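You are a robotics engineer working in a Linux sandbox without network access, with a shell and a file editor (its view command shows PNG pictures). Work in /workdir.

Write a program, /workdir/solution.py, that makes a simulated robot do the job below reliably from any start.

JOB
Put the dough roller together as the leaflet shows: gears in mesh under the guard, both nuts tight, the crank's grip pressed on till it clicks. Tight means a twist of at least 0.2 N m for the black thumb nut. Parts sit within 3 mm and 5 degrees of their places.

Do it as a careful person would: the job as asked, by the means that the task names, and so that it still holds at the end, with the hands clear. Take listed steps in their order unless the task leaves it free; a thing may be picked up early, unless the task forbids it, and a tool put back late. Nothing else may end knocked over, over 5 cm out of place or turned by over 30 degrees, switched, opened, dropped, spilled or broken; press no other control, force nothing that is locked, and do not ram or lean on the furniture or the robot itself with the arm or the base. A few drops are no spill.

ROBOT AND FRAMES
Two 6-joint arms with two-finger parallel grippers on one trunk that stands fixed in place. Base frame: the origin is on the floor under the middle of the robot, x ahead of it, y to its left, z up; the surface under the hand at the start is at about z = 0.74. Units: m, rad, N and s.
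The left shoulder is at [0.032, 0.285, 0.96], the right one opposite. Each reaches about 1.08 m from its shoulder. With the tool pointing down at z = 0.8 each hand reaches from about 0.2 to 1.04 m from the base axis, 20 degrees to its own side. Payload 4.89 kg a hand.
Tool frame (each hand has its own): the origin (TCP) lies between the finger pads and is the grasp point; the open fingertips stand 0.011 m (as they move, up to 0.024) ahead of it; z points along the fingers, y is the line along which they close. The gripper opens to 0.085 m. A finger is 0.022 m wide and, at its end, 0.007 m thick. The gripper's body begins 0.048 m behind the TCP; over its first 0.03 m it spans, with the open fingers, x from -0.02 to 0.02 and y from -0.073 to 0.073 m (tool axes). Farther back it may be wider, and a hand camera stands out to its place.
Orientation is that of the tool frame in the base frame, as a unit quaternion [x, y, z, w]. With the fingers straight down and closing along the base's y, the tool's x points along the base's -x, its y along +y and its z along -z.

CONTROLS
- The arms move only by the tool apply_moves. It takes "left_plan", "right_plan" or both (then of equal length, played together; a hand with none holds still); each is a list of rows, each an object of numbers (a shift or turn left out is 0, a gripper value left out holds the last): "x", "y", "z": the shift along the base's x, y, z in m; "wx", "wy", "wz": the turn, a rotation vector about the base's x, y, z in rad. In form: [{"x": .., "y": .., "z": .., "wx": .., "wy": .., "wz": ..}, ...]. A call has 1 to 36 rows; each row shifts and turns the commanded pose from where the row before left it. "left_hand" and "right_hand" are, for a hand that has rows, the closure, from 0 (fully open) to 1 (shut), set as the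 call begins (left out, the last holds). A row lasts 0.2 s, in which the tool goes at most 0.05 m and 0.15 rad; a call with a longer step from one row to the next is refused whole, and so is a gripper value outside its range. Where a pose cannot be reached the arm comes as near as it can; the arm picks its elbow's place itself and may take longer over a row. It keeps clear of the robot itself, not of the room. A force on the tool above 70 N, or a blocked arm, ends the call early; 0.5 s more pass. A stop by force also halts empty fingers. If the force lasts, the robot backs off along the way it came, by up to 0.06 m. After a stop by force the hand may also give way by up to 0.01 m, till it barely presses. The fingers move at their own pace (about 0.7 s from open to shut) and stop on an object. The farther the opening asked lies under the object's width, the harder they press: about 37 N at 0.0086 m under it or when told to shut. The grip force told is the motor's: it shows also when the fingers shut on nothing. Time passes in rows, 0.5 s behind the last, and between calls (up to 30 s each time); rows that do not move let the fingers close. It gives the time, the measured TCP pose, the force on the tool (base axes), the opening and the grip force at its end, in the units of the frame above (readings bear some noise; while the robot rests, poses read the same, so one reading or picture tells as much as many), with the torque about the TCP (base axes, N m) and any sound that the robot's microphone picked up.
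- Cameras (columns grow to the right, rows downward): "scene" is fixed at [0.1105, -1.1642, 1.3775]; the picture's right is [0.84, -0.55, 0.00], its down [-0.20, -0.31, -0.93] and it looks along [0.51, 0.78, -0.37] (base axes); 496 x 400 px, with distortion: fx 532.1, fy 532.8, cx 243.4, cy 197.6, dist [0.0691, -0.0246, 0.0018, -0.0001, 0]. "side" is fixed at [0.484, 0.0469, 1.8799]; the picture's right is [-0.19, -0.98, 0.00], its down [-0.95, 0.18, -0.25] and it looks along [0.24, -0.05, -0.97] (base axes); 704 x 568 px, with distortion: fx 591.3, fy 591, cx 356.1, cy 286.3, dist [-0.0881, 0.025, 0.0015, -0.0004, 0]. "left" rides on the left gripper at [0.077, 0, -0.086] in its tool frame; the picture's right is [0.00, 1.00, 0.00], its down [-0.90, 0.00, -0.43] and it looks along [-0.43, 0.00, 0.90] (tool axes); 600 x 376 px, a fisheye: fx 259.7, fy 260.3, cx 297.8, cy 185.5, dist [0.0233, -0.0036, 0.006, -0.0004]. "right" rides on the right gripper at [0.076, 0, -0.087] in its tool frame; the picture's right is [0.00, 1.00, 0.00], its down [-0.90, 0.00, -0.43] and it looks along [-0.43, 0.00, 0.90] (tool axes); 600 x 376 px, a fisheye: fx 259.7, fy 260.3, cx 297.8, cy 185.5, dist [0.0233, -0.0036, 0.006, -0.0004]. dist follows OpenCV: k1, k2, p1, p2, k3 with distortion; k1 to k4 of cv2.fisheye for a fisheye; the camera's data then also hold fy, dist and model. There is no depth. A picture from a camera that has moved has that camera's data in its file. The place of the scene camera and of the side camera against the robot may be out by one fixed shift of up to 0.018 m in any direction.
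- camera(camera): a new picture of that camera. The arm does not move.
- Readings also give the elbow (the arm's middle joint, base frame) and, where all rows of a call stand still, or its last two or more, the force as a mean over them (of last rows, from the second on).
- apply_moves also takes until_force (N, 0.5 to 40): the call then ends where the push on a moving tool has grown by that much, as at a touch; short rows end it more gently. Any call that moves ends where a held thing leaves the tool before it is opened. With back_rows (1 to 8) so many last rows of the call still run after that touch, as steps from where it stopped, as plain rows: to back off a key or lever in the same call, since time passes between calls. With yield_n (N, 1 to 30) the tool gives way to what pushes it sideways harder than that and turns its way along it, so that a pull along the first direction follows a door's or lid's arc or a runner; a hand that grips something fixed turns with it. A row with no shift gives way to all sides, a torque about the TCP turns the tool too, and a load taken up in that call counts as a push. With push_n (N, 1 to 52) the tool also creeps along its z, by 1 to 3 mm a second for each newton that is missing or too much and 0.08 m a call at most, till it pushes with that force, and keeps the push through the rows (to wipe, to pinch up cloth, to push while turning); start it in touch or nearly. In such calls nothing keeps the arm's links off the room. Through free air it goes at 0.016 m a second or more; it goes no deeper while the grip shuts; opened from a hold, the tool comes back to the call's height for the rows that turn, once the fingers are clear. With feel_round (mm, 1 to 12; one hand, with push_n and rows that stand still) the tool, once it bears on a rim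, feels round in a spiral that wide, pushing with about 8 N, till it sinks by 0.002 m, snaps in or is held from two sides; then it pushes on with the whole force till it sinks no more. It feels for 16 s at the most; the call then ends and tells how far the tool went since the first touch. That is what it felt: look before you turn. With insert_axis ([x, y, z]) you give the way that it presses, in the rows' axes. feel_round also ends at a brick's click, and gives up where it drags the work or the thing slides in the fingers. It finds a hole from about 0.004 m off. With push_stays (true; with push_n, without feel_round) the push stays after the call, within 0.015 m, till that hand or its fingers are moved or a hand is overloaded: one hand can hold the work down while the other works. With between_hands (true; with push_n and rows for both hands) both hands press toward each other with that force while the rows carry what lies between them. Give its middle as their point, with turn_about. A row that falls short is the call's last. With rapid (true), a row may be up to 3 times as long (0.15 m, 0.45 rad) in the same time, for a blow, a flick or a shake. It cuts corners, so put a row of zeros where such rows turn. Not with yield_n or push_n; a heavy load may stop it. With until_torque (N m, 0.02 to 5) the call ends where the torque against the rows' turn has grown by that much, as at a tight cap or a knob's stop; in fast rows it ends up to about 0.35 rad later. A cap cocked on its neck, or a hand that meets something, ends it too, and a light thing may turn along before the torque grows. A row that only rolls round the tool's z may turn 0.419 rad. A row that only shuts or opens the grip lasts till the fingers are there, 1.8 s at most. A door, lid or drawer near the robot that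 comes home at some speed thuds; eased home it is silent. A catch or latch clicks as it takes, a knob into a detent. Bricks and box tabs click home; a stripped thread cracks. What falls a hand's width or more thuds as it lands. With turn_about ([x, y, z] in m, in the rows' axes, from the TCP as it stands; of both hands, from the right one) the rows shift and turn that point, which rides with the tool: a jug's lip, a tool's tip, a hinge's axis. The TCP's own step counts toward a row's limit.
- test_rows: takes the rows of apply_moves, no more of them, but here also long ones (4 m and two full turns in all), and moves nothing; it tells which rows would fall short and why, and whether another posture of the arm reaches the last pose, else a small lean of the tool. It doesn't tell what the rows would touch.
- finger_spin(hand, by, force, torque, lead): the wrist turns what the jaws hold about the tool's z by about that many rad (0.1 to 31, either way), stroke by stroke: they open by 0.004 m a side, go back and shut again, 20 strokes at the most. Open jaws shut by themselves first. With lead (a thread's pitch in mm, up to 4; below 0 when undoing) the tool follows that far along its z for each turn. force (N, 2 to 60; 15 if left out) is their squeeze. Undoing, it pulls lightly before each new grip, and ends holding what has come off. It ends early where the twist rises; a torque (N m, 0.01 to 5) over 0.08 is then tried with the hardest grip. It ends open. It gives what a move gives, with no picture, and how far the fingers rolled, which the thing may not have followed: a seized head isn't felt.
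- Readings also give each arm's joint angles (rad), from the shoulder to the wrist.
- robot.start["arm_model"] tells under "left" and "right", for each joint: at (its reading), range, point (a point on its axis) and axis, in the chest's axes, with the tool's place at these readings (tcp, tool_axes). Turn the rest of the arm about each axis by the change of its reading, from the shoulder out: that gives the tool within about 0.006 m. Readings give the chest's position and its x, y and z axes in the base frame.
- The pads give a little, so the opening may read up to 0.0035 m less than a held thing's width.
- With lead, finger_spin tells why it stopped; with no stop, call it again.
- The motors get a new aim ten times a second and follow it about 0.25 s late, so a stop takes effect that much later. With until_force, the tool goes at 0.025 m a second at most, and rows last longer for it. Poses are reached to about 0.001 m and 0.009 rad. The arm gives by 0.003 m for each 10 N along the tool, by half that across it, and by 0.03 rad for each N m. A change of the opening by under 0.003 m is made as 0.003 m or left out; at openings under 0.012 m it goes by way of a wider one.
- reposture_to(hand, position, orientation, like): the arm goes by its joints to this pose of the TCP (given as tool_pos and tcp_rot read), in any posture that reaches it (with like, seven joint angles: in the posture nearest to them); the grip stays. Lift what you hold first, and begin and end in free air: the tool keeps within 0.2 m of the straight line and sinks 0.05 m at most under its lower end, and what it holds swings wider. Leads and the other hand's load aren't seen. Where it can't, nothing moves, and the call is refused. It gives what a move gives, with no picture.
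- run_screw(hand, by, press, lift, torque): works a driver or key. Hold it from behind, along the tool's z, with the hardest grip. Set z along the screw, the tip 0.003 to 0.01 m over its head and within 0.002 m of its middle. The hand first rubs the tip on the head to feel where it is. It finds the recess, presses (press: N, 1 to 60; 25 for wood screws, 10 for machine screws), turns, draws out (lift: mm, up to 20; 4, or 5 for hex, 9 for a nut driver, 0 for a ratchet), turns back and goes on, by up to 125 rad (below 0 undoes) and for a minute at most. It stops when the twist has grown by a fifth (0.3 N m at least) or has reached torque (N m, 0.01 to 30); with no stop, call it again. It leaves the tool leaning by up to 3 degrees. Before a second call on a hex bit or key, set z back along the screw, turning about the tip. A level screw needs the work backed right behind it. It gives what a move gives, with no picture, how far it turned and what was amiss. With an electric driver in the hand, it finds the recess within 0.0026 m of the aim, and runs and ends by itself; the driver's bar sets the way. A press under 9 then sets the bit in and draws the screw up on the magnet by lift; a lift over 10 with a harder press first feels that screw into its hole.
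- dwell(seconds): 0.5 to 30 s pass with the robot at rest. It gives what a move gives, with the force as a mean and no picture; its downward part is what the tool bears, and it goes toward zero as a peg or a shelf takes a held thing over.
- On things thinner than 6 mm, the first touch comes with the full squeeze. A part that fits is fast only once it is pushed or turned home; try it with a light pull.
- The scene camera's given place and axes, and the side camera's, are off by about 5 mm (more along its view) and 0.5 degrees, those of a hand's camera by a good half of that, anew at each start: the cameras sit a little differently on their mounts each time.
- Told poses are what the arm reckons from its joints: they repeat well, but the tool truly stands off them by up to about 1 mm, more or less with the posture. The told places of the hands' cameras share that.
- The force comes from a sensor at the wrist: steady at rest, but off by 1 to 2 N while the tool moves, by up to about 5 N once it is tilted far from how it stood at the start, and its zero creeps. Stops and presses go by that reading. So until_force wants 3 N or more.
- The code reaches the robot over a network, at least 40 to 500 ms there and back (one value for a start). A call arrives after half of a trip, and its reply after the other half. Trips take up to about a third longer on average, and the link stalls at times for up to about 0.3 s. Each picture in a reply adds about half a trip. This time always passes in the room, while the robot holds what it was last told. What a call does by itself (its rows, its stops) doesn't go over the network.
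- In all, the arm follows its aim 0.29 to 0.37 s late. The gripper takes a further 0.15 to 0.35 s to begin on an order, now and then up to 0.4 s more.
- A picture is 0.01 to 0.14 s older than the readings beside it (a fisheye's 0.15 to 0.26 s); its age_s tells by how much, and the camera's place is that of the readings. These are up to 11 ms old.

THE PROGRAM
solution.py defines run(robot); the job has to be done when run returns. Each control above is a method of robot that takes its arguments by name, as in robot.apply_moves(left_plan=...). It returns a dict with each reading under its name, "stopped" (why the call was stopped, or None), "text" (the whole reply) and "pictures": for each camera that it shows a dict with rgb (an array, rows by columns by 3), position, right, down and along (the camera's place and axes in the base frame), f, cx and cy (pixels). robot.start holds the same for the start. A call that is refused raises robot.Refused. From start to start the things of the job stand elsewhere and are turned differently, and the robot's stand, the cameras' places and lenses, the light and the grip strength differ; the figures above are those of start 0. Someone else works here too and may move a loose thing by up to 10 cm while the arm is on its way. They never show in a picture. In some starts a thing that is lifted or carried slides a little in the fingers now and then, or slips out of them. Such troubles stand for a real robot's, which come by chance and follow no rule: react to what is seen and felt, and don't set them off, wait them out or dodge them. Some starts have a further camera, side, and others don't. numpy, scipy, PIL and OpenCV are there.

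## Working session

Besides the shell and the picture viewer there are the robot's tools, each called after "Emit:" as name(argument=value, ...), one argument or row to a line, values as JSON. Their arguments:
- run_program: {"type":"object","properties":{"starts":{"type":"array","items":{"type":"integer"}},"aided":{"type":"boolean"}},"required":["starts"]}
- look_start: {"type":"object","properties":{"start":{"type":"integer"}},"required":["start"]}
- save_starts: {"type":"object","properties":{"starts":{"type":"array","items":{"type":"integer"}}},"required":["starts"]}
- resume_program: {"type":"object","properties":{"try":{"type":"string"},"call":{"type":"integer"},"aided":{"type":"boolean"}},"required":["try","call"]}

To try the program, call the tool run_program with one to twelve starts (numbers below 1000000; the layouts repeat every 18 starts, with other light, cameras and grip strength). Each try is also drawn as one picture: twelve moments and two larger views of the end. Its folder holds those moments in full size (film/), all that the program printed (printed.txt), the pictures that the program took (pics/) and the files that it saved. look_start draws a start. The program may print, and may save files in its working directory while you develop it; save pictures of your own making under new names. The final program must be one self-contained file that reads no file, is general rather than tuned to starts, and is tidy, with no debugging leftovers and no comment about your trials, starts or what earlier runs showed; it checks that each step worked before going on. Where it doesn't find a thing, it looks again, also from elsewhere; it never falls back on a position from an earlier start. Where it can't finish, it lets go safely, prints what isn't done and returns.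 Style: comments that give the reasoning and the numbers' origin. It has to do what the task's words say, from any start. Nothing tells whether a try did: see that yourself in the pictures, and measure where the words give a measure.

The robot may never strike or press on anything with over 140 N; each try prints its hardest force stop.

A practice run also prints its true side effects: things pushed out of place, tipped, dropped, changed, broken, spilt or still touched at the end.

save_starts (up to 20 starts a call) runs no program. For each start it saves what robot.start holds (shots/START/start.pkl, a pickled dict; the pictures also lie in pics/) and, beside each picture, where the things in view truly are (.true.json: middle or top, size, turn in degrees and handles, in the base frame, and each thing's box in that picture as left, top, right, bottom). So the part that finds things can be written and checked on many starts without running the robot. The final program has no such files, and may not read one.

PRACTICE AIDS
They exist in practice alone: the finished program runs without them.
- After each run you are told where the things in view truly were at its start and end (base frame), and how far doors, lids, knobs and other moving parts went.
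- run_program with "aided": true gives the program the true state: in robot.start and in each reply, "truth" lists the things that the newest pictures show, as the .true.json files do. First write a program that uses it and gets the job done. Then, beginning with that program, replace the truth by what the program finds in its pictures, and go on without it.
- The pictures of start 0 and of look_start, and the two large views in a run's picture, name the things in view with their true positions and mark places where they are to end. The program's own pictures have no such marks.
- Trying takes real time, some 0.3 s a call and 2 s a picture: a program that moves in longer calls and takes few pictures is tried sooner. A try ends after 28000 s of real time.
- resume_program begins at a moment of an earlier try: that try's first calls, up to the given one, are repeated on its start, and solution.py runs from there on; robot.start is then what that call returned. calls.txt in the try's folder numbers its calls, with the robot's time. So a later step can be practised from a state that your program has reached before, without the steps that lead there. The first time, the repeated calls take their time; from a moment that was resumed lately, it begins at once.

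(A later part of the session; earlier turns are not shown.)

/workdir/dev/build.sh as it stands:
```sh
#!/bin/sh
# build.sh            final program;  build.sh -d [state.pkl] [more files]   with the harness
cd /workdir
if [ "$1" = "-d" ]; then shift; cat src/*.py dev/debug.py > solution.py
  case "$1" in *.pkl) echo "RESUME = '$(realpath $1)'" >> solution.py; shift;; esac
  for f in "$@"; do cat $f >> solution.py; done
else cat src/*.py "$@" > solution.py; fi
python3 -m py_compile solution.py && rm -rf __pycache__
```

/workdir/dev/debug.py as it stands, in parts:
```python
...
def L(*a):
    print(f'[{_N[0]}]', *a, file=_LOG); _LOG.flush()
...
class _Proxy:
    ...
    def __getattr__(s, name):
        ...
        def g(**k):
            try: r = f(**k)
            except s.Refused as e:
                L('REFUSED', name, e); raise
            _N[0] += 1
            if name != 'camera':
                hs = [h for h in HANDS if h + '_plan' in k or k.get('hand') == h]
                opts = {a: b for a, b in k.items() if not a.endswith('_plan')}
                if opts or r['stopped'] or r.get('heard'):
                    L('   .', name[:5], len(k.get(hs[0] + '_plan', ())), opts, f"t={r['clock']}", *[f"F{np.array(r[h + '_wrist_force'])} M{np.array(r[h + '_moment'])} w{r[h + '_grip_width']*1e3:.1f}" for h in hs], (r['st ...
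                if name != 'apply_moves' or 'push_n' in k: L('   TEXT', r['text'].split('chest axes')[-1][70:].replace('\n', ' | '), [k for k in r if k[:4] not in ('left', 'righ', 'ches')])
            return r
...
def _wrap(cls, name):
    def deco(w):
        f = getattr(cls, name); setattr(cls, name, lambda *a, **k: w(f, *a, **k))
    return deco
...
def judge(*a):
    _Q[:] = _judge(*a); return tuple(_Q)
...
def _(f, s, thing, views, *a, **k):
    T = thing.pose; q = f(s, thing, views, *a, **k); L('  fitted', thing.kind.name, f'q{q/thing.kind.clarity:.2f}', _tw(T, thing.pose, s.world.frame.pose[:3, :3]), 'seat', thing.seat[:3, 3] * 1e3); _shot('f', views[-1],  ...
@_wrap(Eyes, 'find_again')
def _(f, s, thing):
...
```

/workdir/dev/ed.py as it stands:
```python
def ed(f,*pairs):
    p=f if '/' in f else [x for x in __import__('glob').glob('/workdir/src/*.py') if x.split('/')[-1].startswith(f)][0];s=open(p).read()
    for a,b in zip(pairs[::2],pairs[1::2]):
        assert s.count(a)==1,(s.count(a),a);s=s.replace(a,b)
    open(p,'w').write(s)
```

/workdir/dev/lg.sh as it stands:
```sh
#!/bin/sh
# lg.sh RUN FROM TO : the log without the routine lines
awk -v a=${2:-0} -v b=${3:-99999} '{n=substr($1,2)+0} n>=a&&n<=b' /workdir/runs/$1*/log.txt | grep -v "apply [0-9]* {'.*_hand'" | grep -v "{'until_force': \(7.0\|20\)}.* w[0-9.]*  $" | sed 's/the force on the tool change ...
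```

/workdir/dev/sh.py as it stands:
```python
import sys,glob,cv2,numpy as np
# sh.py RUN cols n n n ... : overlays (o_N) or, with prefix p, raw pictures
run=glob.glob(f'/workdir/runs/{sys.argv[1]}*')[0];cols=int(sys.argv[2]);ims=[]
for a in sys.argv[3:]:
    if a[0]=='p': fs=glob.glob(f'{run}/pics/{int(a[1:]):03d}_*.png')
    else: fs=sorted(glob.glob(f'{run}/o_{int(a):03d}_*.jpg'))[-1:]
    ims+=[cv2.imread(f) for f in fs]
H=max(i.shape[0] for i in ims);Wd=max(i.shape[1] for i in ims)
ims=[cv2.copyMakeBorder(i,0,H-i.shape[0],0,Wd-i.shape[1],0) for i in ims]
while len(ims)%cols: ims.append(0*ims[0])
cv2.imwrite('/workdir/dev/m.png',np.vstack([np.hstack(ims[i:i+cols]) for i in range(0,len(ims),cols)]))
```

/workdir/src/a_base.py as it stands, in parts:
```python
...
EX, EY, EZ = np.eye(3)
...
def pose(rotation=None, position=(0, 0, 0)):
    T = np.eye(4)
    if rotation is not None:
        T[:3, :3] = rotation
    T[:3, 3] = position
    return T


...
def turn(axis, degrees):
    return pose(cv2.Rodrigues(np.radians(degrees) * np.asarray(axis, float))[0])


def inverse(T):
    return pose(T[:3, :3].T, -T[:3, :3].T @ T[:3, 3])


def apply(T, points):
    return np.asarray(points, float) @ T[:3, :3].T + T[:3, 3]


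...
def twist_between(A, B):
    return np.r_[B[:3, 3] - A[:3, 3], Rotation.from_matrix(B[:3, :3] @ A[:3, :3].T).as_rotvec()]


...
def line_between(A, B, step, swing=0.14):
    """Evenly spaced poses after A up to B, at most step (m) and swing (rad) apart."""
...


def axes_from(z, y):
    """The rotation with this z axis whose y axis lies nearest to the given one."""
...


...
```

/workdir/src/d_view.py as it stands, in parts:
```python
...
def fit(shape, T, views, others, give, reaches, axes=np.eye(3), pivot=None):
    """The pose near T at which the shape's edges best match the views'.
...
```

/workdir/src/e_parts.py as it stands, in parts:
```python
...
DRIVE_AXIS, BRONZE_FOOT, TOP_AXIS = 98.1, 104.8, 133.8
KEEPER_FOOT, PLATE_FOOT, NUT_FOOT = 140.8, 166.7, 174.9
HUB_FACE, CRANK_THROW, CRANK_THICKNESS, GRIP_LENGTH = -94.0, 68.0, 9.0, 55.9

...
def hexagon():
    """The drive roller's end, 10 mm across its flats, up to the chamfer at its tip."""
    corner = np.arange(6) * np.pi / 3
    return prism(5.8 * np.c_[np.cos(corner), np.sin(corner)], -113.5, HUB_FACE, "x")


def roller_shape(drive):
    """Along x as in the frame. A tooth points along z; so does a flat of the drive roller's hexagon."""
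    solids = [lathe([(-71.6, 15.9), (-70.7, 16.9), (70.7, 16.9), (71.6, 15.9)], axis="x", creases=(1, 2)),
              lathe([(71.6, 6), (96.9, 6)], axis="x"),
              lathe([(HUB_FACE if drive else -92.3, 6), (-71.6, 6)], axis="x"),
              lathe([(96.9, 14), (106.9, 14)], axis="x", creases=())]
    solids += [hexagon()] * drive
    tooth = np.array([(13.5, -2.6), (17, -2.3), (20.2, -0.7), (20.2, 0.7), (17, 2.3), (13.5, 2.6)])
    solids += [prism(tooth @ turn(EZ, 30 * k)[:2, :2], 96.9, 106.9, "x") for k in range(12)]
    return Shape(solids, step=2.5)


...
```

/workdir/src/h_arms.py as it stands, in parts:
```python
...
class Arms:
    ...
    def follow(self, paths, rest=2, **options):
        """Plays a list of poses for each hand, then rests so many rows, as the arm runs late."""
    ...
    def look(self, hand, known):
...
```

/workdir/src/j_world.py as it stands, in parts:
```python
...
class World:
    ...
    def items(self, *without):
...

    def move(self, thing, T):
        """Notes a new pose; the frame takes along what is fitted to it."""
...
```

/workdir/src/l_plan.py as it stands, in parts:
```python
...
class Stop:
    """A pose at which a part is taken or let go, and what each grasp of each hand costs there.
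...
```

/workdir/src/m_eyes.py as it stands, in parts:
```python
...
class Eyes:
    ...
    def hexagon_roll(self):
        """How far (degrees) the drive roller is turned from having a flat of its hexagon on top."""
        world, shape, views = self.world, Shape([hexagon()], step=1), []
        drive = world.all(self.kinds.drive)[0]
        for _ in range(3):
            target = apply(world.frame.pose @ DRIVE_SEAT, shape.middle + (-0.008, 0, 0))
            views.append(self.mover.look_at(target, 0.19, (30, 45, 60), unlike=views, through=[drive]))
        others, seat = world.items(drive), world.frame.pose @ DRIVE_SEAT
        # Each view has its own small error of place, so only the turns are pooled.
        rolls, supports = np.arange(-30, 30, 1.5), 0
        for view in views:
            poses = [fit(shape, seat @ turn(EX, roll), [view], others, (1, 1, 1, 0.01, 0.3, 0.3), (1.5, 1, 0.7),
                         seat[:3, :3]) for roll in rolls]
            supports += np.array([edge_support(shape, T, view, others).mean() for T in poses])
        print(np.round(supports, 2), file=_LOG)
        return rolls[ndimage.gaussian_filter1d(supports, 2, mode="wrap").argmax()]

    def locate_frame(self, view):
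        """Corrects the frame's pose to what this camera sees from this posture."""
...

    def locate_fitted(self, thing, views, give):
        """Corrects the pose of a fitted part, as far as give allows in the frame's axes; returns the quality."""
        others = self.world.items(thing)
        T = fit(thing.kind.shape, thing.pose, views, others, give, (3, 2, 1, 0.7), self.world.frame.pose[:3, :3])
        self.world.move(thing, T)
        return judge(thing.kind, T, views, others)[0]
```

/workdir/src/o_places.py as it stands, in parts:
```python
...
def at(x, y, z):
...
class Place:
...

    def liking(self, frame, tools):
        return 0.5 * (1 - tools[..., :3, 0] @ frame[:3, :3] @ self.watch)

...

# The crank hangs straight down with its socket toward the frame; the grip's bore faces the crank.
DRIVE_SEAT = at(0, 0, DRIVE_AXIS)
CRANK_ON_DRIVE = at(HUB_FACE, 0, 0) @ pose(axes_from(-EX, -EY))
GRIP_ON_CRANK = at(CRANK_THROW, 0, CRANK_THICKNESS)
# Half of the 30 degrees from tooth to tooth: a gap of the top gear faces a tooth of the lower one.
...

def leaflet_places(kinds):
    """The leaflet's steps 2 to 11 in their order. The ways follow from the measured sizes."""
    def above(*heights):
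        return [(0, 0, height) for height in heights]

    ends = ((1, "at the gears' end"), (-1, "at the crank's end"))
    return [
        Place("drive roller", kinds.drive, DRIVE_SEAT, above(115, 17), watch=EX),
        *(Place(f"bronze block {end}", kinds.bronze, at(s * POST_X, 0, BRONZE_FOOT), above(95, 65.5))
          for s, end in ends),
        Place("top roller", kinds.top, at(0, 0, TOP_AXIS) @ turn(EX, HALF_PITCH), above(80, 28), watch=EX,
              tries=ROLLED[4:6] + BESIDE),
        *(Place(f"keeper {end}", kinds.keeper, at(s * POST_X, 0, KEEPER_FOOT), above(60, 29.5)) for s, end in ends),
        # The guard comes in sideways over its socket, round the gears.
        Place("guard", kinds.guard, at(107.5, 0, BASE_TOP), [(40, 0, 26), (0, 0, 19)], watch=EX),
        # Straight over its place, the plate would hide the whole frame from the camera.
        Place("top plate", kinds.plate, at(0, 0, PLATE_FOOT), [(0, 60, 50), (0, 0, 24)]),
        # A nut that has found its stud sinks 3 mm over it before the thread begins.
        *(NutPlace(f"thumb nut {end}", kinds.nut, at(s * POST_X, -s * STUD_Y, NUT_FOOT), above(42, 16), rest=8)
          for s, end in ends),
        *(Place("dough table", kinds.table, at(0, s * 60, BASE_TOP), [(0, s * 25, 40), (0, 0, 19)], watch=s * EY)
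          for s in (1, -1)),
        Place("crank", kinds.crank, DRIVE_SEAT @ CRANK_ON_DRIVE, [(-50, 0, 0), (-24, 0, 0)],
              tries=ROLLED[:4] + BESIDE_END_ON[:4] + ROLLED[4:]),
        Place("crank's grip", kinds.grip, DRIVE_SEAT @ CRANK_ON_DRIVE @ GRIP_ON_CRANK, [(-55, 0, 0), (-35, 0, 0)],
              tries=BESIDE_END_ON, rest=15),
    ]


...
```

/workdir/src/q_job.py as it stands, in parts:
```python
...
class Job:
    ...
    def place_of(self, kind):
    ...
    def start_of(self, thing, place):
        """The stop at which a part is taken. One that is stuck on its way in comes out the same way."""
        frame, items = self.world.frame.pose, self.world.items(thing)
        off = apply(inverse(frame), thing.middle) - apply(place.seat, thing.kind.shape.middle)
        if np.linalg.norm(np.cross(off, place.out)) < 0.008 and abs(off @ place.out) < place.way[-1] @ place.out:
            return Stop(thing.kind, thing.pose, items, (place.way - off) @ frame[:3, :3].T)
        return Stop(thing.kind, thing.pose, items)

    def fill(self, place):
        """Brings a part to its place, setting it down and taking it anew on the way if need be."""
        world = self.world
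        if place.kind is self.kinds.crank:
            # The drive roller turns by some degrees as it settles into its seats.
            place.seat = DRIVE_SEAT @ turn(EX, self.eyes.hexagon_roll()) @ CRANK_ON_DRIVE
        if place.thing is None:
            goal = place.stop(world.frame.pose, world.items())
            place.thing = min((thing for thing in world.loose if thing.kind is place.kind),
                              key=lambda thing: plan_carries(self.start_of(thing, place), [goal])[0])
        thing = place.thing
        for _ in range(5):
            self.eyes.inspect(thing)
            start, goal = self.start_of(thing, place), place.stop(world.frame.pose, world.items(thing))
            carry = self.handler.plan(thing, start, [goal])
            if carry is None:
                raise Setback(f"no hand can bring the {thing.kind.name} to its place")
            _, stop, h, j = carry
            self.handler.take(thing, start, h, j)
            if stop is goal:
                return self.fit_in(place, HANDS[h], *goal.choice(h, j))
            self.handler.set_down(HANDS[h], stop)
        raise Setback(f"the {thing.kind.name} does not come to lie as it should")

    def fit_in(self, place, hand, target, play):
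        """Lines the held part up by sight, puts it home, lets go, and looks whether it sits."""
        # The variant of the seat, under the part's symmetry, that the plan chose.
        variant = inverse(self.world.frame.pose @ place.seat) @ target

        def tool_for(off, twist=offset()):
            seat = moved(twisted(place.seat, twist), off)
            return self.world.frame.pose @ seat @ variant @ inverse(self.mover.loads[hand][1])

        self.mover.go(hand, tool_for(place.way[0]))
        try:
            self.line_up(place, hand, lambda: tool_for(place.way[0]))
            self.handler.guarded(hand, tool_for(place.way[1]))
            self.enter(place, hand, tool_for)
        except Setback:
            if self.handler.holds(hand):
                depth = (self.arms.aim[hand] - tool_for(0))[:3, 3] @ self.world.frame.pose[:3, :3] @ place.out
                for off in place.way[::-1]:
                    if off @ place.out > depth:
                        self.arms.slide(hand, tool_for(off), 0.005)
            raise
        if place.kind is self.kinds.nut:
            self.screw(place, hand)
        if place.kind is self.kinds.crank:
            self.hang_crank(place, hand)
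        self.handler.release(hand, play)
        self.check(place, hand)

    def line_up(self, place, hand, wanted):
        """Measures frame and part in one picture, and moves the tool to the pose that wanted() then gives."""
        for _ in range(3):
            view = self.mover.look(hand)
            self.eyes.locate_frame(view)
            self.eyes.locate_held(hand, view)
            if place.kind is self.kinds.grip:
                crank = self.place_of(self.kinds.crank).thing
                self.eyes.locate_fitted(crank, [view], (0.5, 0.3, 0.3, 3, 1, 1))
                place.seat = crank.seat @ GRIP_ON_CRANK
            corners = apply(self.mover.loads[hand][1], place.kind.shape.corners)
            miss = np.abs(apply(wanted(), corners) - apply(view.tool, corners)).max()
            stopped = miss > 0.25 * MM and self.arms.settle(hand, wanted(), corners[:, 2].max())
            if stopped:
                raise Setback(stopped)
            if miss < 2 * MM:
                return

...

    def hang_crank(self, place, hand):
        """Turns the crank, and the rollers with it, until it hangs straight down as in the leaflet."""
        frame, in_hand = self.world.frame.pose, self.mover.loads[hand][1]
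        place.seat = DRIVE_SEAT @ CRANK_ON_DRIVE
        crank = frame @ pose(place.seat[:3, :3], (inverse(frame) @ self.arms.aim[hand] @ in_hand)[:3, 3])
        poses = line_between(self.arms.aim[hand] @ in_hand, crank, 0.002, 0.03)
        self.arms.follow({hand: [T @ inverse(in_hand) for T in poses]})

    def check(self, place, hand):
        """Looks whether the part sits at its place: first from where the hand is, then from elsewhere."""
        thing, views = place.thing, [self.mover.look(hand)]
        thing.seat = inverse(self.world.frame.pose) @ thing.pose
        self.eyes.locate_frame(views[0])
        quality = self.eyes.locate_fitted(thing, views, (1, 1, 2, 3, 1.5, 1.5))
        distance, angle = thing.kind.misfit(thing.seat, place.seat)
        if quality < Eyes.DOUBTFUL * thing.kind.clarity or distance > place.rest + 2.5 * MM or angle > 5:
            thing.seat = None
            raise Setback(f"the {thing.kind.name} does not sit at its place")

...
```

```bash
cd /workdir && dev/lg.sh 014 | grep crank
```

```text
[443] crank [-1.74 -0.3 -0.51] [-9.17 -0.2 0.31] 0.4919449506430408 M [0.04 0. 0.14] F [-1.92 -0.06 0.6 ]
[445] crank [-1.59 -0.17 -0.42] [-6.23 -0.2 -0.03] 0.45062204495366054 M [-0.04 -0.1 -0.01] F [-2.6 0.38 0.7 ]
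[447] crank [-1.58 -0.29 -0.51] [-3.02 0.02 0.04] 0.45627938252492706 M [0.02 0.06 0.07] F [-2.5 0.11 1.5 ]
[449] crank [-1.69 -0.19 -0.36] [-0.41 -0.06 0.03] 0.4336027505388191 M [0.02 0.02 0.1 ] F [-2.18 -1.27 1.1 ]
[451] crank [-1.49 -0.15 -0.42] [ 2.83 -0.13 -0.03] 0.36568124132883956 M [-0.04 0.15 -0.05] F [-1.52 -0.37 1.3 ]
[453] crank [-1.5 -0.26 -0.47] [ 6. -0.09 -0.07] 0.32256743580339264 M [-0.08 0. -0.04] F [-2.01 -0.47 1.1 ]
[455] crank [-1.36 -0.33 -0.72] [ 2.82 -0.11 0.03] 0.3725462878822716 M [-0.02 0.09 -0.05] F [-1.61 0.34 0.9 ]
[457] crank [-1.48 -0.43 -0.8 ] [ 0.03 -0.06 0.08] 0.3904203469635295 M [0.04 0.06 0.1 ] F [-1.74 -0.15 1. ]
[459] crank [-1.43 -0.4 -0.87] [ 0.96 -0.2 0.08] 0.4135332322039188 M [0.01 0.09 0.05] F [-1.52 -0.37 1.3 ]
```

```bash
cd /workdir && grep -h -A1 "finge" runs/011_start7/log.txt runs/009_start7/log.txt | grep -v "^--" | cut -c1-620 | head -14
```

```text
[325]    . finge 0 {'hand': 'right', 'by': 31, 'lead': 1.0, 'torque': 0.35} t=887.1 F[-1.   0.5  0.8] M[-0.08 -0.16 -0.01] w39.7  
[325]    TEXT clock: 887.1 | left_tool_pos: [0.2999, 0.6187, 1.1996] | left_tcp_rot: [0.001, 1.0, -0.001, 0.002] | left_wrist_force: [0.2, -0.5, 0.5] | left_mean force: [0.48, -0.82, 0.32] | left_moment: [0.08, 0.04, 0.01] | left_grip_width: 0.0853 | left_finger_force: 0.1 | left_joint angles: [-1.14, -0.482, 0.0, 1.782, 1.3, 1.567, -1.141] | left_elbow: [-0.0162, 0.2381, 1.3369] | right_tool_pos: [0.6798, 0.1399, 0.9524] | right_tcp_rot: [0.838, 0.545, 0.012, -0.007] | right_wrist_force: [-1.0, 0.5, 0.8] | right_mean force: [-0.85, 0.55, 0.6] | right_moment: [-0.08, -0.16, -0.01] | right_grip_width: 0.0397 | rig
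[326]    . finge 0 {'hand': 'right', 'by': 31, 'lead': 1.0, 'torque': 0.35} t=949.8 F[-1.   0.2  0.7] M[-0.03 -0.17  0.  ] w38.4  
[326]    TEXT clock: 949.8 | left_tool_pos: [0.2999, 0.6187, 1.1996] | left_tcp_rot: [0.001, 1.0, -0.001, 0.002] | left_wrist_force: [0.8, -0.5, 0.3] | left_mean force: [0.65, -0.27, -0.02] | left_moment: [0.09, 0.15, 0.01] | left_grip_width: 0.0853 | left_finger_force: 0.0 | left_joint angles: [-1.14, -0.482, 0.0, 1.782, 1.3, 1.567, -1.141] | left_elbow: [-0.0162, 0.2381, 1.3369] | right_tool_pos: [0.6799, 0.1405, 0.9505] | right_tcp_rot: [0.839, 0.544, 0.014, 0.002] | right_wrist_force: [-1.0, 0.2, 0.7] | right_mean force: [-1.05, 0.12, 0.67] | right_moment: [-0.03, -0.17, 0.0] | right_grip_width: 0.0384 | righ
[327]    . finge 0 {'hand': 'right', 'by': 31, 'lead': 1.0, 'torque': 0.35} t=997.7 F[-0.8  1.1  1. ] M[-0.14 -0.11 -0.01] w38.9 the twist at the wrist rose to the torque asked for 
[327]    TEXT clock: 997.7 | left_tool_pos: [0.2999, 0.6187, 1.1996] | left_tcp_rot: [0.001, 1.0, -0.001, 0.002] | left_wrist_force: [0.9, 0.1, 0.1] | left_mean force: [0.95, 0.11, 0.02] | left_moment: [-0.02, 0.13, 0.0] | left_grip_width: 0.0853 | left_finger_force: 0.0 | left_joint angles: [-1.14, -0.482, 0.0, 1.782, 1.3, 1.567, -1.141] | left_elbow: [-0.0162, 0.2381, 1.3369] | right_tool_pos: [0.68, 0.14, 0.9496] | right_tcp_rot: [-0.235, 0.972, 0.009, 0.009] | right_wrist_force: [-0.8, 1.1, 1.0] | right_mean force: [-1.12, 0.79, 0.99] | right_moment: [-0.14, -0.11, -0.01] | right_grip_width: 0.0389 | right_fi
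[328]    . apply 5 {'right_hand': 0.483529411764706} t=999.8 F[-1.1  0.8  0.8] M[-0.1  -0.15 -0.01] w44.1  
[353]    . finge 0 {'hand': 'right', 'by': 31, 'lead': 1.0, 'torque': 0.35} t=1128.6 F[-0.9  0.8  0.1] M[-0.12 -0.13 -0.02] w38.9  
[353]    TEXT clock: 1128.6 | left_tool_pos: [0.2998, 0.6184, 1.1996] | left_tcp_rot: [0.0, 1.0, 0.001, 0.001] | left_wrist_force: [0.7, -0.6, 0.3] | left_mean force: [0.82, -0.62, 0.23] | left_moment: [0.11, 0.09, -0.03] | left_grip_width: 0.0853 | left_finger_force: 0.1 | left_joint angles: [-1.138, -0.483, 0.0, 1.782, 1.3, 1.569, -1.138] | left_elbow: [-0.017, 0.238, 1.336] | right_tool_pos: [0.5154, 0.1044, 0.9475] | right_tcp_rot: [0.817, 0.576, 0.001, -0.001] | right_wrist_force: [-0.9, 0.8, 0.1] | right_mean force: [-0.96, 0.82, 0.18] | right_moment: [-0.12, -0.13, -0.02] | right_grip_width: 0.0389 | right
[354]    . finge 0 {'hand': 'right', 'by': 31, 'lead': 1.0, 'torque': 0.35} t=1192.1 F[-0.6  0.8  0.2] M[-0.12 -0.06 -0.03] w38.9  
[354]    TEXT clock: 1192.1 | left_tool_pos: [0.2998, 0.6184, 1.1996] | left_tcp_rot: [0.0, 1.0, 0.001, 0.001] | left_wrist_force: [0.4, -0.1, -0.1] | left_mean force: [0.55, -0.23, -0.04] | left_moment: [0.03, 0.06, -0.02] | left_grip_width: 0.0853 | left_finger_force: 0.0 | left_joint angles: [-1.138, -0.483, 0.0, 1.782, 1.3, 1.569, -1.138] | left_elbow: [-0.017, 0.238, 1.336] | right_tool_pos: [0.5152, 0.1042, 0.9454] | right_tcp_rot: [0.818, 0.576, -0.001, 0.005] | right_wrist_force: [-0.6, 0.8, 0.2] | right_mean force: [-0.87, 0.85, 0.16] | right_moment: [-0.12, -0.06, -0.03] | right_grip_width: 0.0389 | rig
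[355]    . finge 0 {'hand': 'right', 'by': 31, 'lead': 1.0, 'torque': 0.35} t=1265.0 F[-0.6  0.8  0.4] M[-0.12 -0.07 -0.01] w38.9 the twist at the wrist rose to the torque asked for 
[355]    TEXT clock: 1265.0 | left_tool_pos: [0.2998, 0.6184, 1.1997] | left_tcp_rot: [0.0, 1.0, 0.001, 0.001] | left_wrist_force: [0.5, -0.7, 0.1] | left_mean force: [0.65, -0.52, 0.08] | left_moment: [0.12, 0.08, -0.02] | left_grip_width: 0.0853 | left_finger_force: 0.0 | left_joint angles: [-1.138, -0.483, 0.0, 1.782, 1.3, 1.569, -1.138] | left_elbow: [-0.017, 0.238, 1.336] | right_tool_pos: [0.5153, 0.1042, 0.9447] | right_tcp_rot: [0.174, 0.985, -0.005, 0.004] | right_wrist_force: [-0.6, 0.8, 0.4] | right_mean force: [-0.52, 0.69, 0.38] | right_moment: [-0.12, -0.07, -0.01] | right_grip_width: 0.0389 | right
[356]    . apply 5 {'right_hand': 0.483529411764706} t=1266.9 F[-0.5  0.8  0.4] M[-0.13 -0.07 -0.02] w43.7  
```

```bash
cd /workdir && grep -h "TEXT" runs/011_start7/log.txt | head -3 | sed 's/.*chest axes//' | cut -c60-700; sed -i "s/r\['text'\].split('chest axes')\[-1\]\[70:\].replace('\\\\n', ' | '), \[k for k in r if k\[:4\] not in ('left', 'righ', 'ches')\]/[x for x in r['text'].split('\\\\n') if x[:4] not in ('left', 'righ', 'ches', 'cloc')]/" dev/debug.py; grep -n "TEXT" dev/debug.py
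```

```text
, 1.1996] | left_tcp_rot: [0.001, 1.0, -0.001, 0.002] | left_wrist_force: [0.2, -0.5, 0.5] | left_mean force: [0.48, -0.82, 0.32] | left_moment: [0.08, 0.04, 0.01] | left_grip_width: 0.0853 | left_finger_force: 0.1 | left_joint angles: [-1.14, -0.482, 0.0, 1.782, 1.3, 1.567, -1.141] | left_elbow: [-0.0162, 0.2381, 1.3369] | right_tool_pos: [0.6798, 0.1399, 0.9524] | right_tcp_rot: [0.838, 0.545, 0.012, -0.007] | right_wrist_force: [-1.0, 0.5, 0.8] | right_mean force: [-0.85, 0.55, 0.6] | right_moment: [-0.08, -0.16, -0.01] | right_grip_width: 0.0397 | right_finger_force: 0.1 | right_joint angles: [0.569, 0.883, 0.0, 0.785, 1.691, 1.5
, 1.1996] | left_tcp_rot: [0.001, 1.0, -0.001, 0.002] | left_wrist_force: [0.8, -0.5, 0.3] | left_mean force: [0.65, -0.27, -0.02] | left_moment: [0.09, 0.15, 0.01] | left_grip_width: 0.0853 | left_finger_force: 0.0 | left_joint angles: [-1.14, -0.482, 0.0, 1.782, 1.3, 1.567, -1.141] | left_elbow: [-0.0162, 0.2381, 1.3369] | right_tool_pos: [0.6799, 0.1405, 0.9505] | right_tcp_rot: [0.839, 0.544, 0.014, 0.002] | right_wrist_force: [-1.0, 0.2, 0.7] | right_mean force: [-1.05, 0.12, 0.67] | right_moment: [-0.03, -0.17, 0.0] | right_grip_width: 0.0384 | right_finger_force: 0.0 | right_joint angles: [0.576, 0.885, 0.0, 0.789, 1.7, 1.576,
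, 1.1996] | left_tcp_rot: [0.001, 1.0, -0.001, 0.002] | left_wrist_force: [0.9, 0.1, 0.1] | left_mean force: [0.95, 0.11, 0.02] | left_moment: [-0.02, 0.13, 0.0] | left_grip_width: 0.0853 | left_finger_force: 0.0 | left_joint angles: [-1.14, -0.482, 0.0, 1.782, 1.3, 1.567, -1.141] | left_elbow: [-0.0162, 0.2381, 1.3369] | right_tool_pos: [0.68, 0.14, 0.9496] | right_tcp_rot: [-0.235, 0.972, 0.009, 0.009] | right_wrist_force: [-0.8, 1.1, 1.0] | right_mean force: [-1.12, 0.79, 0.99] | right_moment: [-0.14, -0.11, -0.01] | right_grip_width: 0.0389 | right_finger_force: 0.2 | right_joint angles: [0.571, 0.885, 0.0, 0.787, 1.693, 1.559, 0
42:                if name != 'apply_moves' or 'push_n' in k: L('   TEXT', [x for x in r['text'].split('\n') if x[:4] not in ('left', 'righ', 'ches', 'cloc')])
```

```bash
cd /workdir && python3 - <<'E'
exec(open('dev/ed.py').read())
ed('m_','''        print(np.round(supports, 2), file=_LOG)
''','',
'''    def locate_fitted(self, thing, views, give):
        """Corrects the pose of a fitted part, as far as give allows in the frame's axes; returns the quality."""
        others = self.world.items(thing)
        T = fit(thing.kind.shape, thing.pose, views, others, give, (3, 2, 1, 0.7), self.world.frame.pose[:3, :3])
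        self.world.move(thing, T)
        return judge(thing.kind, T, views, others)[0]
''','''    def locate_fitted(self, thing, views, seats):
        """Fits a part on the frame, starting from each of the seats; notes the best pose and returns its quality."""
        frame, others = self.world.frame.pose, self.world.items(thing)
        rivals = [fit(thing.kind.shape, frame @ seat, views, others, (1, 1, 1, 3, 1, 1), (3, 2, 1, 0.7), frame[:3, :3])
                  for seat in seats]
        qualities, weights = np.array([judge(thing.kind, T, views, others) for T in rivals]).T
        # The first seat is the expected one: another has to be clearly better.
        best = (weights - 3 * (np.arange(len(seats)) > 0)).argmax()
        self.world.move(thing, rivals[best])
        return qualities[best]
''')
ed('q_','''                crank = self.place_of(self.kinds.crank).thing
                self.eyes.locate_fitted(crank, [view], (0.5, 0.3, 0.3, 3, 1, 1))
''','''                crank = self.place_of(self.kinds.crank).thing
                self.eyes.locate_fitted(crank, [view], swung(crank.seat))
''',
'''        frame, in_hand = self.world.frame.pose, self.mover.loads[hand][1]
        place.seat = DRIVE_SEAT @ CRANK_ON_DRIVE
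        crank = frame @ pose(place.seat[:3, :3], (inverse(frame) @ self.arms.aim[hand] @ in_hand)[:3, 3])
        poses = line_between(self.arms.aim[hand] @ in_hand, crank, 0.002, 0.03)
        self.arms.follow({hand: [T @ inverse(in_hand) for T in poses]})
''','''        frame, crank, place.seat = self.world.frame, place.thing, DRIVE_SEAT @ CRANK_ON_DRIVE
        for _ in range(3):
            view = self.mover.look(hand)
            self.eyes.locate_frame(view)
            self.eyes.locate_fitted(crank, [view], swung(inverse(frame.pose) @ crank.pose))
            self.mover.loads[hand] = crank, inverse(view.tool) @ crank.pose
            roll = np.degrees(twist_between(inverse(frame.pose) @ crank.pose, place.seat)[3])
            if abs(roll) < 1:
                return
            axis, tool = pose(frame.pose[:3, :3], crank.pose[:3, 3]), self.arms.aim[hand]
            self.arms.follow({hand: [axis @ turn(EX, part) @ inverse(axis) @ tool
                                     for part in np.linspace(0, roll, int(abs(roll) / 2) + 2)[1:]]})
''',
'''        quality = self.eyes.locate_fitted(thing, views, (1, 1, 2, 3, 1.5, 1.5))
''','''        quality = self.eyes.locate_fitted(thing, views, swung(thing.seat) if place.kind is self.kinds.crank else [thing.seat])
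''')
ed('o_','''def leaflet_places(kinds):''','''def swung(seat):
    """A seat as it is, then turned by some degrees about the drive roller's axis."""
    return [DRIVE_SEAT @ turn(EX, roll) @ inverse(DRIVE_SEAT) @ seat for roll in (0, -4, 4, -8, 8)]


def leaflet_places(kinds):''')
s=open('dev/debug.py').read()
s=s.replace("'seat', thing.seat[:3, 3] * 1e3)","'seat', (inverse(s.world.frame.pose) @ thing.pose)[:3, 3] * 1e3)").replace("len(k.get(hs[0] + '_plan', ()))","len(k.get(hs[0] + '_plan', ())) if hs else ''")
open('dev/debug.py','w').write(s)
E
dev/build.sh -d runs/011_start7/s_409.pkl
```

```text
(no output)
```

Emit:
resume_program(
  try="011_start7",
  call=409,
)

```text
start 7: the program ran to its end; ended at 1495 s after 42 calls; force stops 0; side effects: none; picture: runs/015_start7/film.png
truly, at the start (base frame, m): blue roller frame middle [0.613, 0.129, 0.833], turned 26.0 degrees; long drive roller middle [0.614, 0.44, 0.769], turned 63.0 degrees; short top roller middle [0.685, 0.424, 0.769], turned 65.0 degrees; top plate middle [0.527, -0.185, 0.76], turned -94.0 degrees; red gear guard middle [0.384, -0.102, 0.813], turned 165.0 degrees; bronze bearing block middle [0.39, -0.212, 0.758], turned -89.0 degrees; black keeper block middle [0.643, -0.147, 0.753], turned 171.0 degrees; white dough table middle [0.815, -0.18, 0.798], turned -82.0 degrees; bronze bearing block middle [0.385, 0.117, 0.758], turned -12.0 degrees; black keeper block middle [0.411, 0.055, 0.753], turned -132.0 degrees; white dough table middle [0.701, -0.366, 0.798], turned 24.0 degrees; roller crank middle [0.515, 0.345, 0.76], turned -170.0 degrees; black thumb nut middle [0.369, 0.219, 0.747], turned 170.0 degrees; black thumb nut middle [0.423, 0.266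, 0.747], turned 66.0 degrees; walnut crank grip middle [0.393, 0.36, 0.751], turned -50.0 degrees; beech parts board middle [0.524, -0.23, 0.754], turned -94.0 degrees
truly, at the end (base frame, m): blue roller frame middle [0.613, 0.129, 0.833], turned 26.0 degrees; long drive roller middle [0.596, 0.121, 0.838], turned -64.0 degrees; short top roller middle [0.606, 0.126, 0.874], turned 116.0 degrees; top plate middle [0.598, 0.122, 0.911], turned 26.0 degrees; red gear guard middle [0.694, 0.169, 0.828], turned 26.0 degrees; bronze bearing block middle [0.672, 0.159, 0.863], turned 26.0 degrees; black keeper block middle [0.672, 0.158, 0.894], turned -154.0 degrees; white dough table middle [0.572, 0.176, 0.813], turned -154.0 degrees; bronze bearing block middle [0.525, 0.086, 0.863], turned 26.0 degrees; black keeper block middle [0.525, 0.086, 0.894], turned 26.0 degrees; white dough table middle [0.625, 0.068, 0.813], turned 26.0 degrees; roller crank middle [0.497, 0.069, 0.805], turned 116.0 degrees; black thumb nut middle [0.516, 0.104, 0.922], turned 179.0 degrees; black thumb nut middle [0.681, 0.14, 0.922], turned 31.0 degrees; walnut crank grip middle [0.391, 0.359, 0.751], turned -118.0 degrees; beech parts board middle [0.524, -0.23, 0.754], turned -94.0 degrees
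Stopped: no camera can be brought to look there
calls 451 setbacks ['the crank does not sit at its place', 'no camera can be brought to look there']
```

```bash
cd /workdir && dev/lg.sh 015 438; python3 dev/sh.py 015 3 443 445 448
```

```text
[438] frame q0.91 [-0.47 -0.15 0.03] [-0. 0. -0.03]
[438] held q0.86 [ 0.05 -0.03 -0.22] [ 0.06 -0.19 0.09]
[439] settle 1 [-0.17 -0.44 -0.25] [ 0.16 -0.22 0.17]
[440] . apply 20 {'uf': 8.0} t=1469.8 F[-2.6 -1.6 0.5] M[ 0.02 -0.05 0.03] w23.9 stopped in row 19 (right hand): FORCE
[441] frame q0.84 [ 0.05 -0.1 0.02] [ 0. 0. -0.07]
[441] fitted crank q0.87 [-0.7 -0.81 -0.45] [ 0.02 -0.28 0.04] seat [-96.02 0.28 97.69]
[443] frame q0.91 [0.04 0.02 0.04] [ 0. 0. -0.04]
[443] fitted crank q0.77 [-0.47 -0.69 -0.01] [-0.09 -0.21 0.03] seat [-96.58 0.02 97.96]
[446] frame q0.89 [ 0.08 -0.25 0.02] [ 0. 0. -0.04]
[446] fitted crank q0.89 [-0.69 -0.53 0.08] [-4.99 -0.27 0.08] seat [-96.93 0.14 98.06]
[446] SETBACK the crank does not sit at its place < fill fit_in check >
[451] measure frame [449, 451] True q1.09 [-0.04 0.95 0.01] [-0.11 -0.05 -0.03]
[451] STEP fill crank t=1494.9 cpu4
[451] SETBACK no camera can be brought to look there < fill hexagon_roll look_at look_at look_at look_at look_at look_at look_at >
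[451] END t=1494.9 cpu5 []
```

```bash
cd /workdir && python3 - <<'E'
exec(open('dev/ed.py').read())
ed('e_','''HUB_FACE, CRANK_THROW, CRANK_THICKNESS, GRIP_LENGTH = -94.0, 68.0, 9.0, 55.9''',
'''# Where the drive roller's hexagon begins, and where the crank's hub comes to rest on it.
SHOULDER, HUB_FACE = -94.0, -95.0
CRANK_THROW, CRANK_THICKNESS, GRIP_LENGTH = 68.0, 9.0, 55.9''',
'-113.5, HUB_FACE, "x")','-113.5, SHOULDER, "x")','(HUB_FACE if drive','(SHOULDER if drive')
ed('m_','''    def locate_fitted(self, thing, views, seats):''','''    def crank_roll(self, crank, view):
        """How far (degrees) the crank, which sits on its hexagon, is turned from hanging straight down."""
        frame, others = self.world.frame.pose, self.world.items(crank)

        def roll_at(T):
            return np.degrees(twist_between(crank_seat(0), inverse(frame) @ T)[3])

        rivals = [fit(crank.kind.shape, frame @ crank_seat(roll_at(crank.pose) + by), [view], others,
                      (0.5, 0.3, 0.3, 4, 0.2, 0.2), (3, 2, 1, 0.7), frame[:3, :3], (0, 0, 0)) for by in range(-9, 10, 3)]
        return roll_at(max(rivals, key=lambda T: judge(crank.kind, T, [view], others)[1]))

    def locate_fitted(self, thing, views, seats):''')
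ed('o_','''def swung(seat):
    """A seat as it is, then turned by some degrees about the drive roller's axis."""
    return [DRIVE_SEAT @ turn(EX, roll) @ inverse(DRIVE_SEAT) @ seat for roll in (0, -4, 4, -8, 8)]
''','''def crank_seat(roll):
    """The crank on its hexagon, with its socket toward the frame, turned so far from hanging straight down."""
    return DRIVE_SEAT @ turn(EX, roll) @ at(HUB_FACE, 0, 0) @ pose(axes_from(-EX, -EY))
''','''# The crank hangs straight down with its socket toward the frame; the grip's bore faces the crank.
DRIVE_SEAT = at(0, 0, DRIVE_AXIS)
CRANK_ON_DRIVE = at(HUB_FACE, 0, 0) @ pose(axes_from(-EX, -EY))
''','''DRIVE_SEAT = at(0, 0, DRIVE_AXIS)
''','kinds.crank, DRIVE_SEAT @ CRANK_ON_DRIVE,','kinds.crank, crank_seat(0),','kinds.grip, DRIVE_SEAT @ CRANK_ON_DRIVE @ GRIP','kinds.grip, crank_seat(0) @ GRIP',
'''    def liking(self, frame, tools):
        return 0.5''','''    def engaged(self, frame):
        """Whether the part is somewhere on the last stretch of its way in."""
        if self.thing is None:
            return False
        off = self.offset(frame)
        return np.linalg.norm(np.cross(off, self.out)) < 0.008 and abs(off @ self.out) < self.way[-1] @ self.out

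    def offset(self, frame):
        """The shift of the part's middle from where it belongs."""
        return apply(inverse(frame), self.thing.middle) - apply(self.seat, self.kind.shape.middle)

    def liking(self, frame, tools):
        return 0.5''')
s=open('src/q_job.py').read()
a=s.index('    def hang_crank'); b=s.index('    def check(')
s=s[:a]+'''    def follow_crank(self, view):
        """Notes how the crank hangs, which sets the grip's place too. Returns its roll."""
        crank, grip = self.place_of(self.kinds.crank), self.place_of(self.kinds.grip)
        roll = self.eyes.crank_roll(crank.thing, view)
        crank.seat, grip.seat = crank_seat(roll), crank_seat(roll) @ GRIP_ON_CRANK
        self.world.move(crank.thing, self.world.frame.pose @ crank.seat)
        return roll

    def hang_crank(self, hand):
        """Turns the crank, and the rollers with it, until it hangs straight down as in the leaflet."""
        view = self.mover.look(hand)
        self.eyes.locate_frame(view)
        roll = self.follow_crank(view)
        crank, tool, axis = self.mover.loads[hand][0], self.arms.aim[hand], self.world.frame.pose @ DRIVE_SEAT
        self.mover.loads[hand] = crank, inverse(view.tool) @ crank.pose
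        if abs(roll) > 1.5:
            # The shaft rolls up its seat by some 5 degrees before it slides, and would roll back by as much.
            beyond = -roll - 5 * np.sign(roll)
            turns = np.r_[np.linspace(0, beyond, 15), np.linspace(beyond, -roll, 4)]
            self.arms.follow({hand: [axis @ turn(EX, by) @ inverse(axis) @ tool for by in turns]})

'''+s[b:]
open('src/q_job.py','w').write(s)
ed('q_','''                crank = self.place_of(self.kinds.crank).thing
                self.eyes.locate_fitted(crank, [view], swung(crank.seat))
                place.seat = crank.seat @ GRIP_ON_CRANK
''','''                self.follow_crank(view)
''','self.hang_crank(place, hand)','self.hang_crank(hand)',
'''        quality = self.eyes.locate_fitted(thing, views, swung(thing.seat) if place.kind is self.kinds.crank else [thing.seat])
''','''        if place.kind in (self.kinds.crank, self.kinds.grip):
            self.follow_crank(views[0])
        quality = self.eyes.locate_fitted(thing, views, [thing.seat])
''',
'''        frame, items = self.world.frame.pose, self.world.items(thing)
        off = apply(inverse(frame), thing.middle) - apply(place.seat, thing.kind.shape.middle)
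        if np.linalg.norm(np.cross(off, place.out)) < 0.008 and abs(off @ place.out) < place.way[-1] @ place.out:
            return Stop(thing.kind, thing.pose, items, (place.way - off) @ frame[:3, :3].T)
''','''        frame, items = self.world.frame.pose, self.world.items(thing)
        if thing is place.thing and place.engaged(frame):
            return Stop(thing.kind, thing.pose, items, (place.way - place.offset(frame)) @ frame[:3, :3].T)
''','''        if place.kind is self.kinds.crank:
            # The drive roller turns by some degrees as it settles into its seats.
            place.seat = DRIVE_SEAT @ turn(EX, self.eyes.hexagon_roll()) @ CRANK_ON_DRIVE
''','''        if place.kind is self.kinds.crank and not place.engaged(world.frame.pose):
            # The drive roller turns by some degrees as it settles into its seats.
            place.seat = crank_seat(self.eyes.hexagon_roll())
''')
s=open('dev/debug.py').read()
s=s.replace("@_wrap(Eyes, 'find_again')","""@_wrap(Eyes, 'crank_roll')
def _(f, *a):
    r = f(*a); L('  crank roll', round(r, 1)); return r
@_wrap(Eyes, 'hexagon_roll')
def _(f, *a):
    r = f(*a); L('  hexagon roll', round(r, 1)); return r
@_wrap(Eyes, 'find_again')""")
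open('dev/debug.py','w').write(s)
E
dev/build.sh -d runs/011_start7/s_409.pkl
```

```text
(no output)
```

Emit:
resume_program(
  try="011_start7",
  call=409,
)

```text
start 7: the program ran to its end; ended at 1609 s after 91 calls; force stops 0; side effects: none; picture: runs/016_start7/film.png
truly, at the start (base frame, m): blue roller frame middle [0.613, 0.129, 0.833], turned 26.0 degrees; long drive roller middle [0.614, 0.44, 0.769], turned 63.0 degrees; short top roller middle [0.685, 0.424, 0.769], turned 65.0 degrees; top plate middle [0.527, -0.185, 0.76], turned -94.0 degrees; red gear guard middle [0.384, -0.102, 0.813], turned 165.0 degrees; bronze bearing block middle [0.39, -0.212, 0.758], turned -89.0 degrees; black keeper block middle [0.643, -0.147, 0.753], turned 171.0 degrees; white dough table middle [0.815, -0.18, 0.798], turned -82.0 degrees; bronze bearing block middle [0.385, 0.117, 0.758], turned -12.0 degrees; black keeper block middle [0.411, 0.055, 0.753], turned -132.0 degrees; white dough table middle [0.701, -0.366, 0.798], turned 24.0 degrees; roller crank middle [0.515, 0.345, 0.76], turned -170.0 degrees; black thumb nut middle [0.369, 0.219, 0.747], turned 170.0 degrees; black thumb nut middle [0.423, 0.266, 0.747], turned 66.0 degrees; walnut crank grip middle [0.393, 0.36, 0.751], turned -50.0 degrees; beech parts board middle [0.524, -0.23, 0.754], turned -94.0 degrees
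truly, at the end (base frame, m): blue roller frame middle [0.622, 0.134, 0.833], turned 26.0 degrees; long drive roller middle [0.606, 0.126, 0.838], turned -64.0 degrees; short top roller middle [0.615, 0.13, 0.874], turned 116.0 degrees; top plate middle [0.608, 0.127, 0.911], turned 26.0 degrees; red gear guard middle [0.703, 0.175, 0.828], turned 26.0 degrees; bronze bearing block middle [0.681, 0.163, 0.863], turned 26.0 degrees; black keeper block middle [0.681, 0.163, 0.894], turned -154.0 degrees; white dough table middle [0.581, 0.18, 0.813], turned -153.0 degrees; bronze bearing block middle [0.534, 0.09, 0.863], turned 26.0 degrees; black keeper block middle [0.535, 0.09, 0.894], turned 26.0 degrees; white dough table middle [0.634, 0.073, 0.813], turned 26.0 degrees; roller crank middle [0.506, 0.074, 0.805], turned 117.0 degrees; black thumb nut middle [0.525, 0.108, 0.922], turned 179.0 degrees; black thumb nut middle [0.69, 0.146, 0.922], turned 31.0 degrees; walnut crank grip middle [0.492, 0.064, 0.77], turned -64.0 degrees; beech parts board middle [0.524, -0.23, 0.754], turned -94.0 degrees
calls 500 setbacks []
```

```bash
cd /workdir && dev/lg.sh 016 436 | grep -v "frame q"
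```

```text
[436] settle 3 [ 0.22 0.21 -0.69] [-0.27 -0.21 0.1 ]
[438] held q0.84 [ 0.07 -0.01 -0.26] [ 0.05 -0.09 0.02]
[441] settle 3 [-0.34 0.11 0.21] [0.11 0.03 0.03]
[442] . apply 21 {'uf': 8.0} t=1473.5 F[-2.8 -1.1 1.3] M[0.04 0.04 0.14] w23.9 stopped in row 20 (right hand): FORCE
[443] crank roll -12.0
[447] crank roll -3.5
[447] fitted crank q0.83 [-0.96 -0.29 -0.31] [ 0.13 -0.12 0.03] seat [-95.96 -0.29 97.79]
[447] STEP fill crank's grip t=1483.0 cpu4
[452] measure crank grip [450, 452] True q1.13 [-1.82 -0.9 -0.04] [-0. -0. 0.95]
[452] grab right crank grip lean4 w22.9 play9 [ 6. 0. 38.]
[456] measure crank grip [456] True q1.27 [-0.16 -0.94 -0.02] [0. 0. 0.21]
[462] held q0.95 [ 0.61 -0.19 0.06] [ 0.05 -0. -0.05]
[462] crank roll -3.6
[464] settle 2 [ 0.24 -0.01 0.26] [-0.18 0.32 -0.13]
[466] held q0.94 [ 0.01 0.01 -0.06] [ 0. -0.18 -0.13]
[466] crank roll -3.7
[467] settle 1 [-0.02 0.05 0.36] [-0.02 0.18 -0.15]
[468] . apply 28 {'uf': 8.0} t=1545.1 F[-3.1 -1.1 1.2] M[ 0.05 -0.3 -0.06] w22.9 stopped in row 25 (right hand): FORCE
[471] crank roll -4.2
[471] fitted crank grip q1.00 [-0.31 -0.65 0.02] [-0.06 -0.34 0.54] seat [-108.59 -5.21 30.22]
[471] STEP press_grip t=1549.2 cpu5
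[476] . apply 24 {'uf': 6} t=1574.2 F[-1.8 -1.7 0. ] M[ 0.08 0.08 -0.01] w0.0 stopped in row 20 (left hand): FORCE
[481] . apply 3 {} t=1580.8 F[-11. -6.9 1.4] M[0.04 0.23 0.01] w0.0 snap
[500] crank roll -4.7
[500] fitted crank grip q0.40 [0.15 1.56 0.14] [-0.09 0.02 0.64] seat [-108.44 -3.65 30.36]
[500] END t=1608.5 cpu6 ['snap']
```

```bash
cd /workdir && grep -v "^\[" runs/016_start7/log.txt | cut -c1-150; python3 dev/sh.py 016 3 462 466 471 500
```

```text
crank [0. 0. 0. 0.] 0.1
crank's grip [0. 0. 0. 0.] 4.4
5.1 [10.92 -2.79  0.03] []
6.4 [11.15 -3.24  0.03] []
9.1 [11.51 -3.41 -0.27] []
11.3 [11.73 -3.19 -0.47] []
13.1 [12.89 -3.09 -0.17] ['snap']
15.3 [12.98 -3.36 -0.27] ['snap']
17.9 [13.21 -3.35 -0.37] ['snap']
20.4 [13.38 -2.99 -0.37] ['snap']
23.4 [13.65 -3.13 -0.57] ['snap']
26.6 [13.74 -2.95 -0.67] ['snap']
29.3 [14.1  -3.12 -0.77] ['snap']
32.2 [14.23 -3.07 -0.77] ['snap']
32.4 [15.48 -2.79 -0.97] ['snap']
33.1 [16.65 -2.92 -0.87] ['snap']
30.8 [18.39 -2.76 -0.88] ['snap']
33.3 [18.52 -2.72 -0.98] ['snap']
21.5 [24.34 -3.11 -0.98] ['snap']
23.2 [24.87 -2.92 -1.08] ['snap']
24.4 [24.92 -2.83 -0.98] ['snap']
30.5 [25.1  -3.14 -1.08] ['snap']
```

View /workdir/dev/m.png

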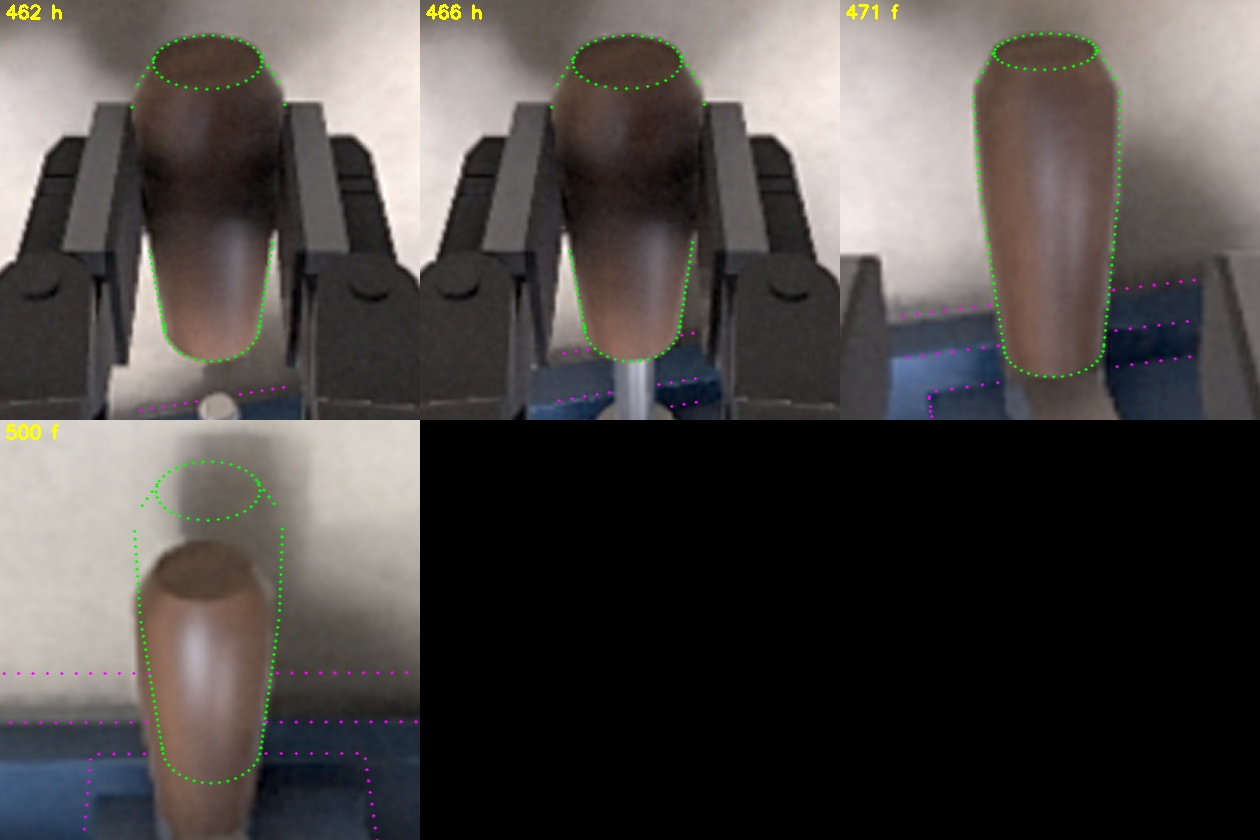

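```bash
cd /workdir && dev/lg.sh 016 409 436 | grep -v "frame q"; grep -v "^\[4" runs/015_start7/log.txt | head -3
```

```text
[409] STEP <lambda> t=1383.0 cpu1
[409] STEP fill crank t=1383.0 cpu1
[417] hexagon roll -12.0
[421] measure crank [419, 421] True q1.12 [-0.54 0.46 -0.14] [ 0.01 -0.02 -0.53]
[421] grab right crank lean30 w23.9 play9 [2. 0. 9.54]
[426] measure crank [426] True q1.31 [-0.01 -0.28 -0.01] [-0.02 -0. -0.51]
[433] held q0.86 [-1.15 -0.23 -0.56] [ 0.21 0.14 -0.11]
[436] settle 3 [ 0.22 0.21 -0.69] [-0.27 -0.21 0.1 ]
crank [0. 0. 0. 0.] 1.3
```

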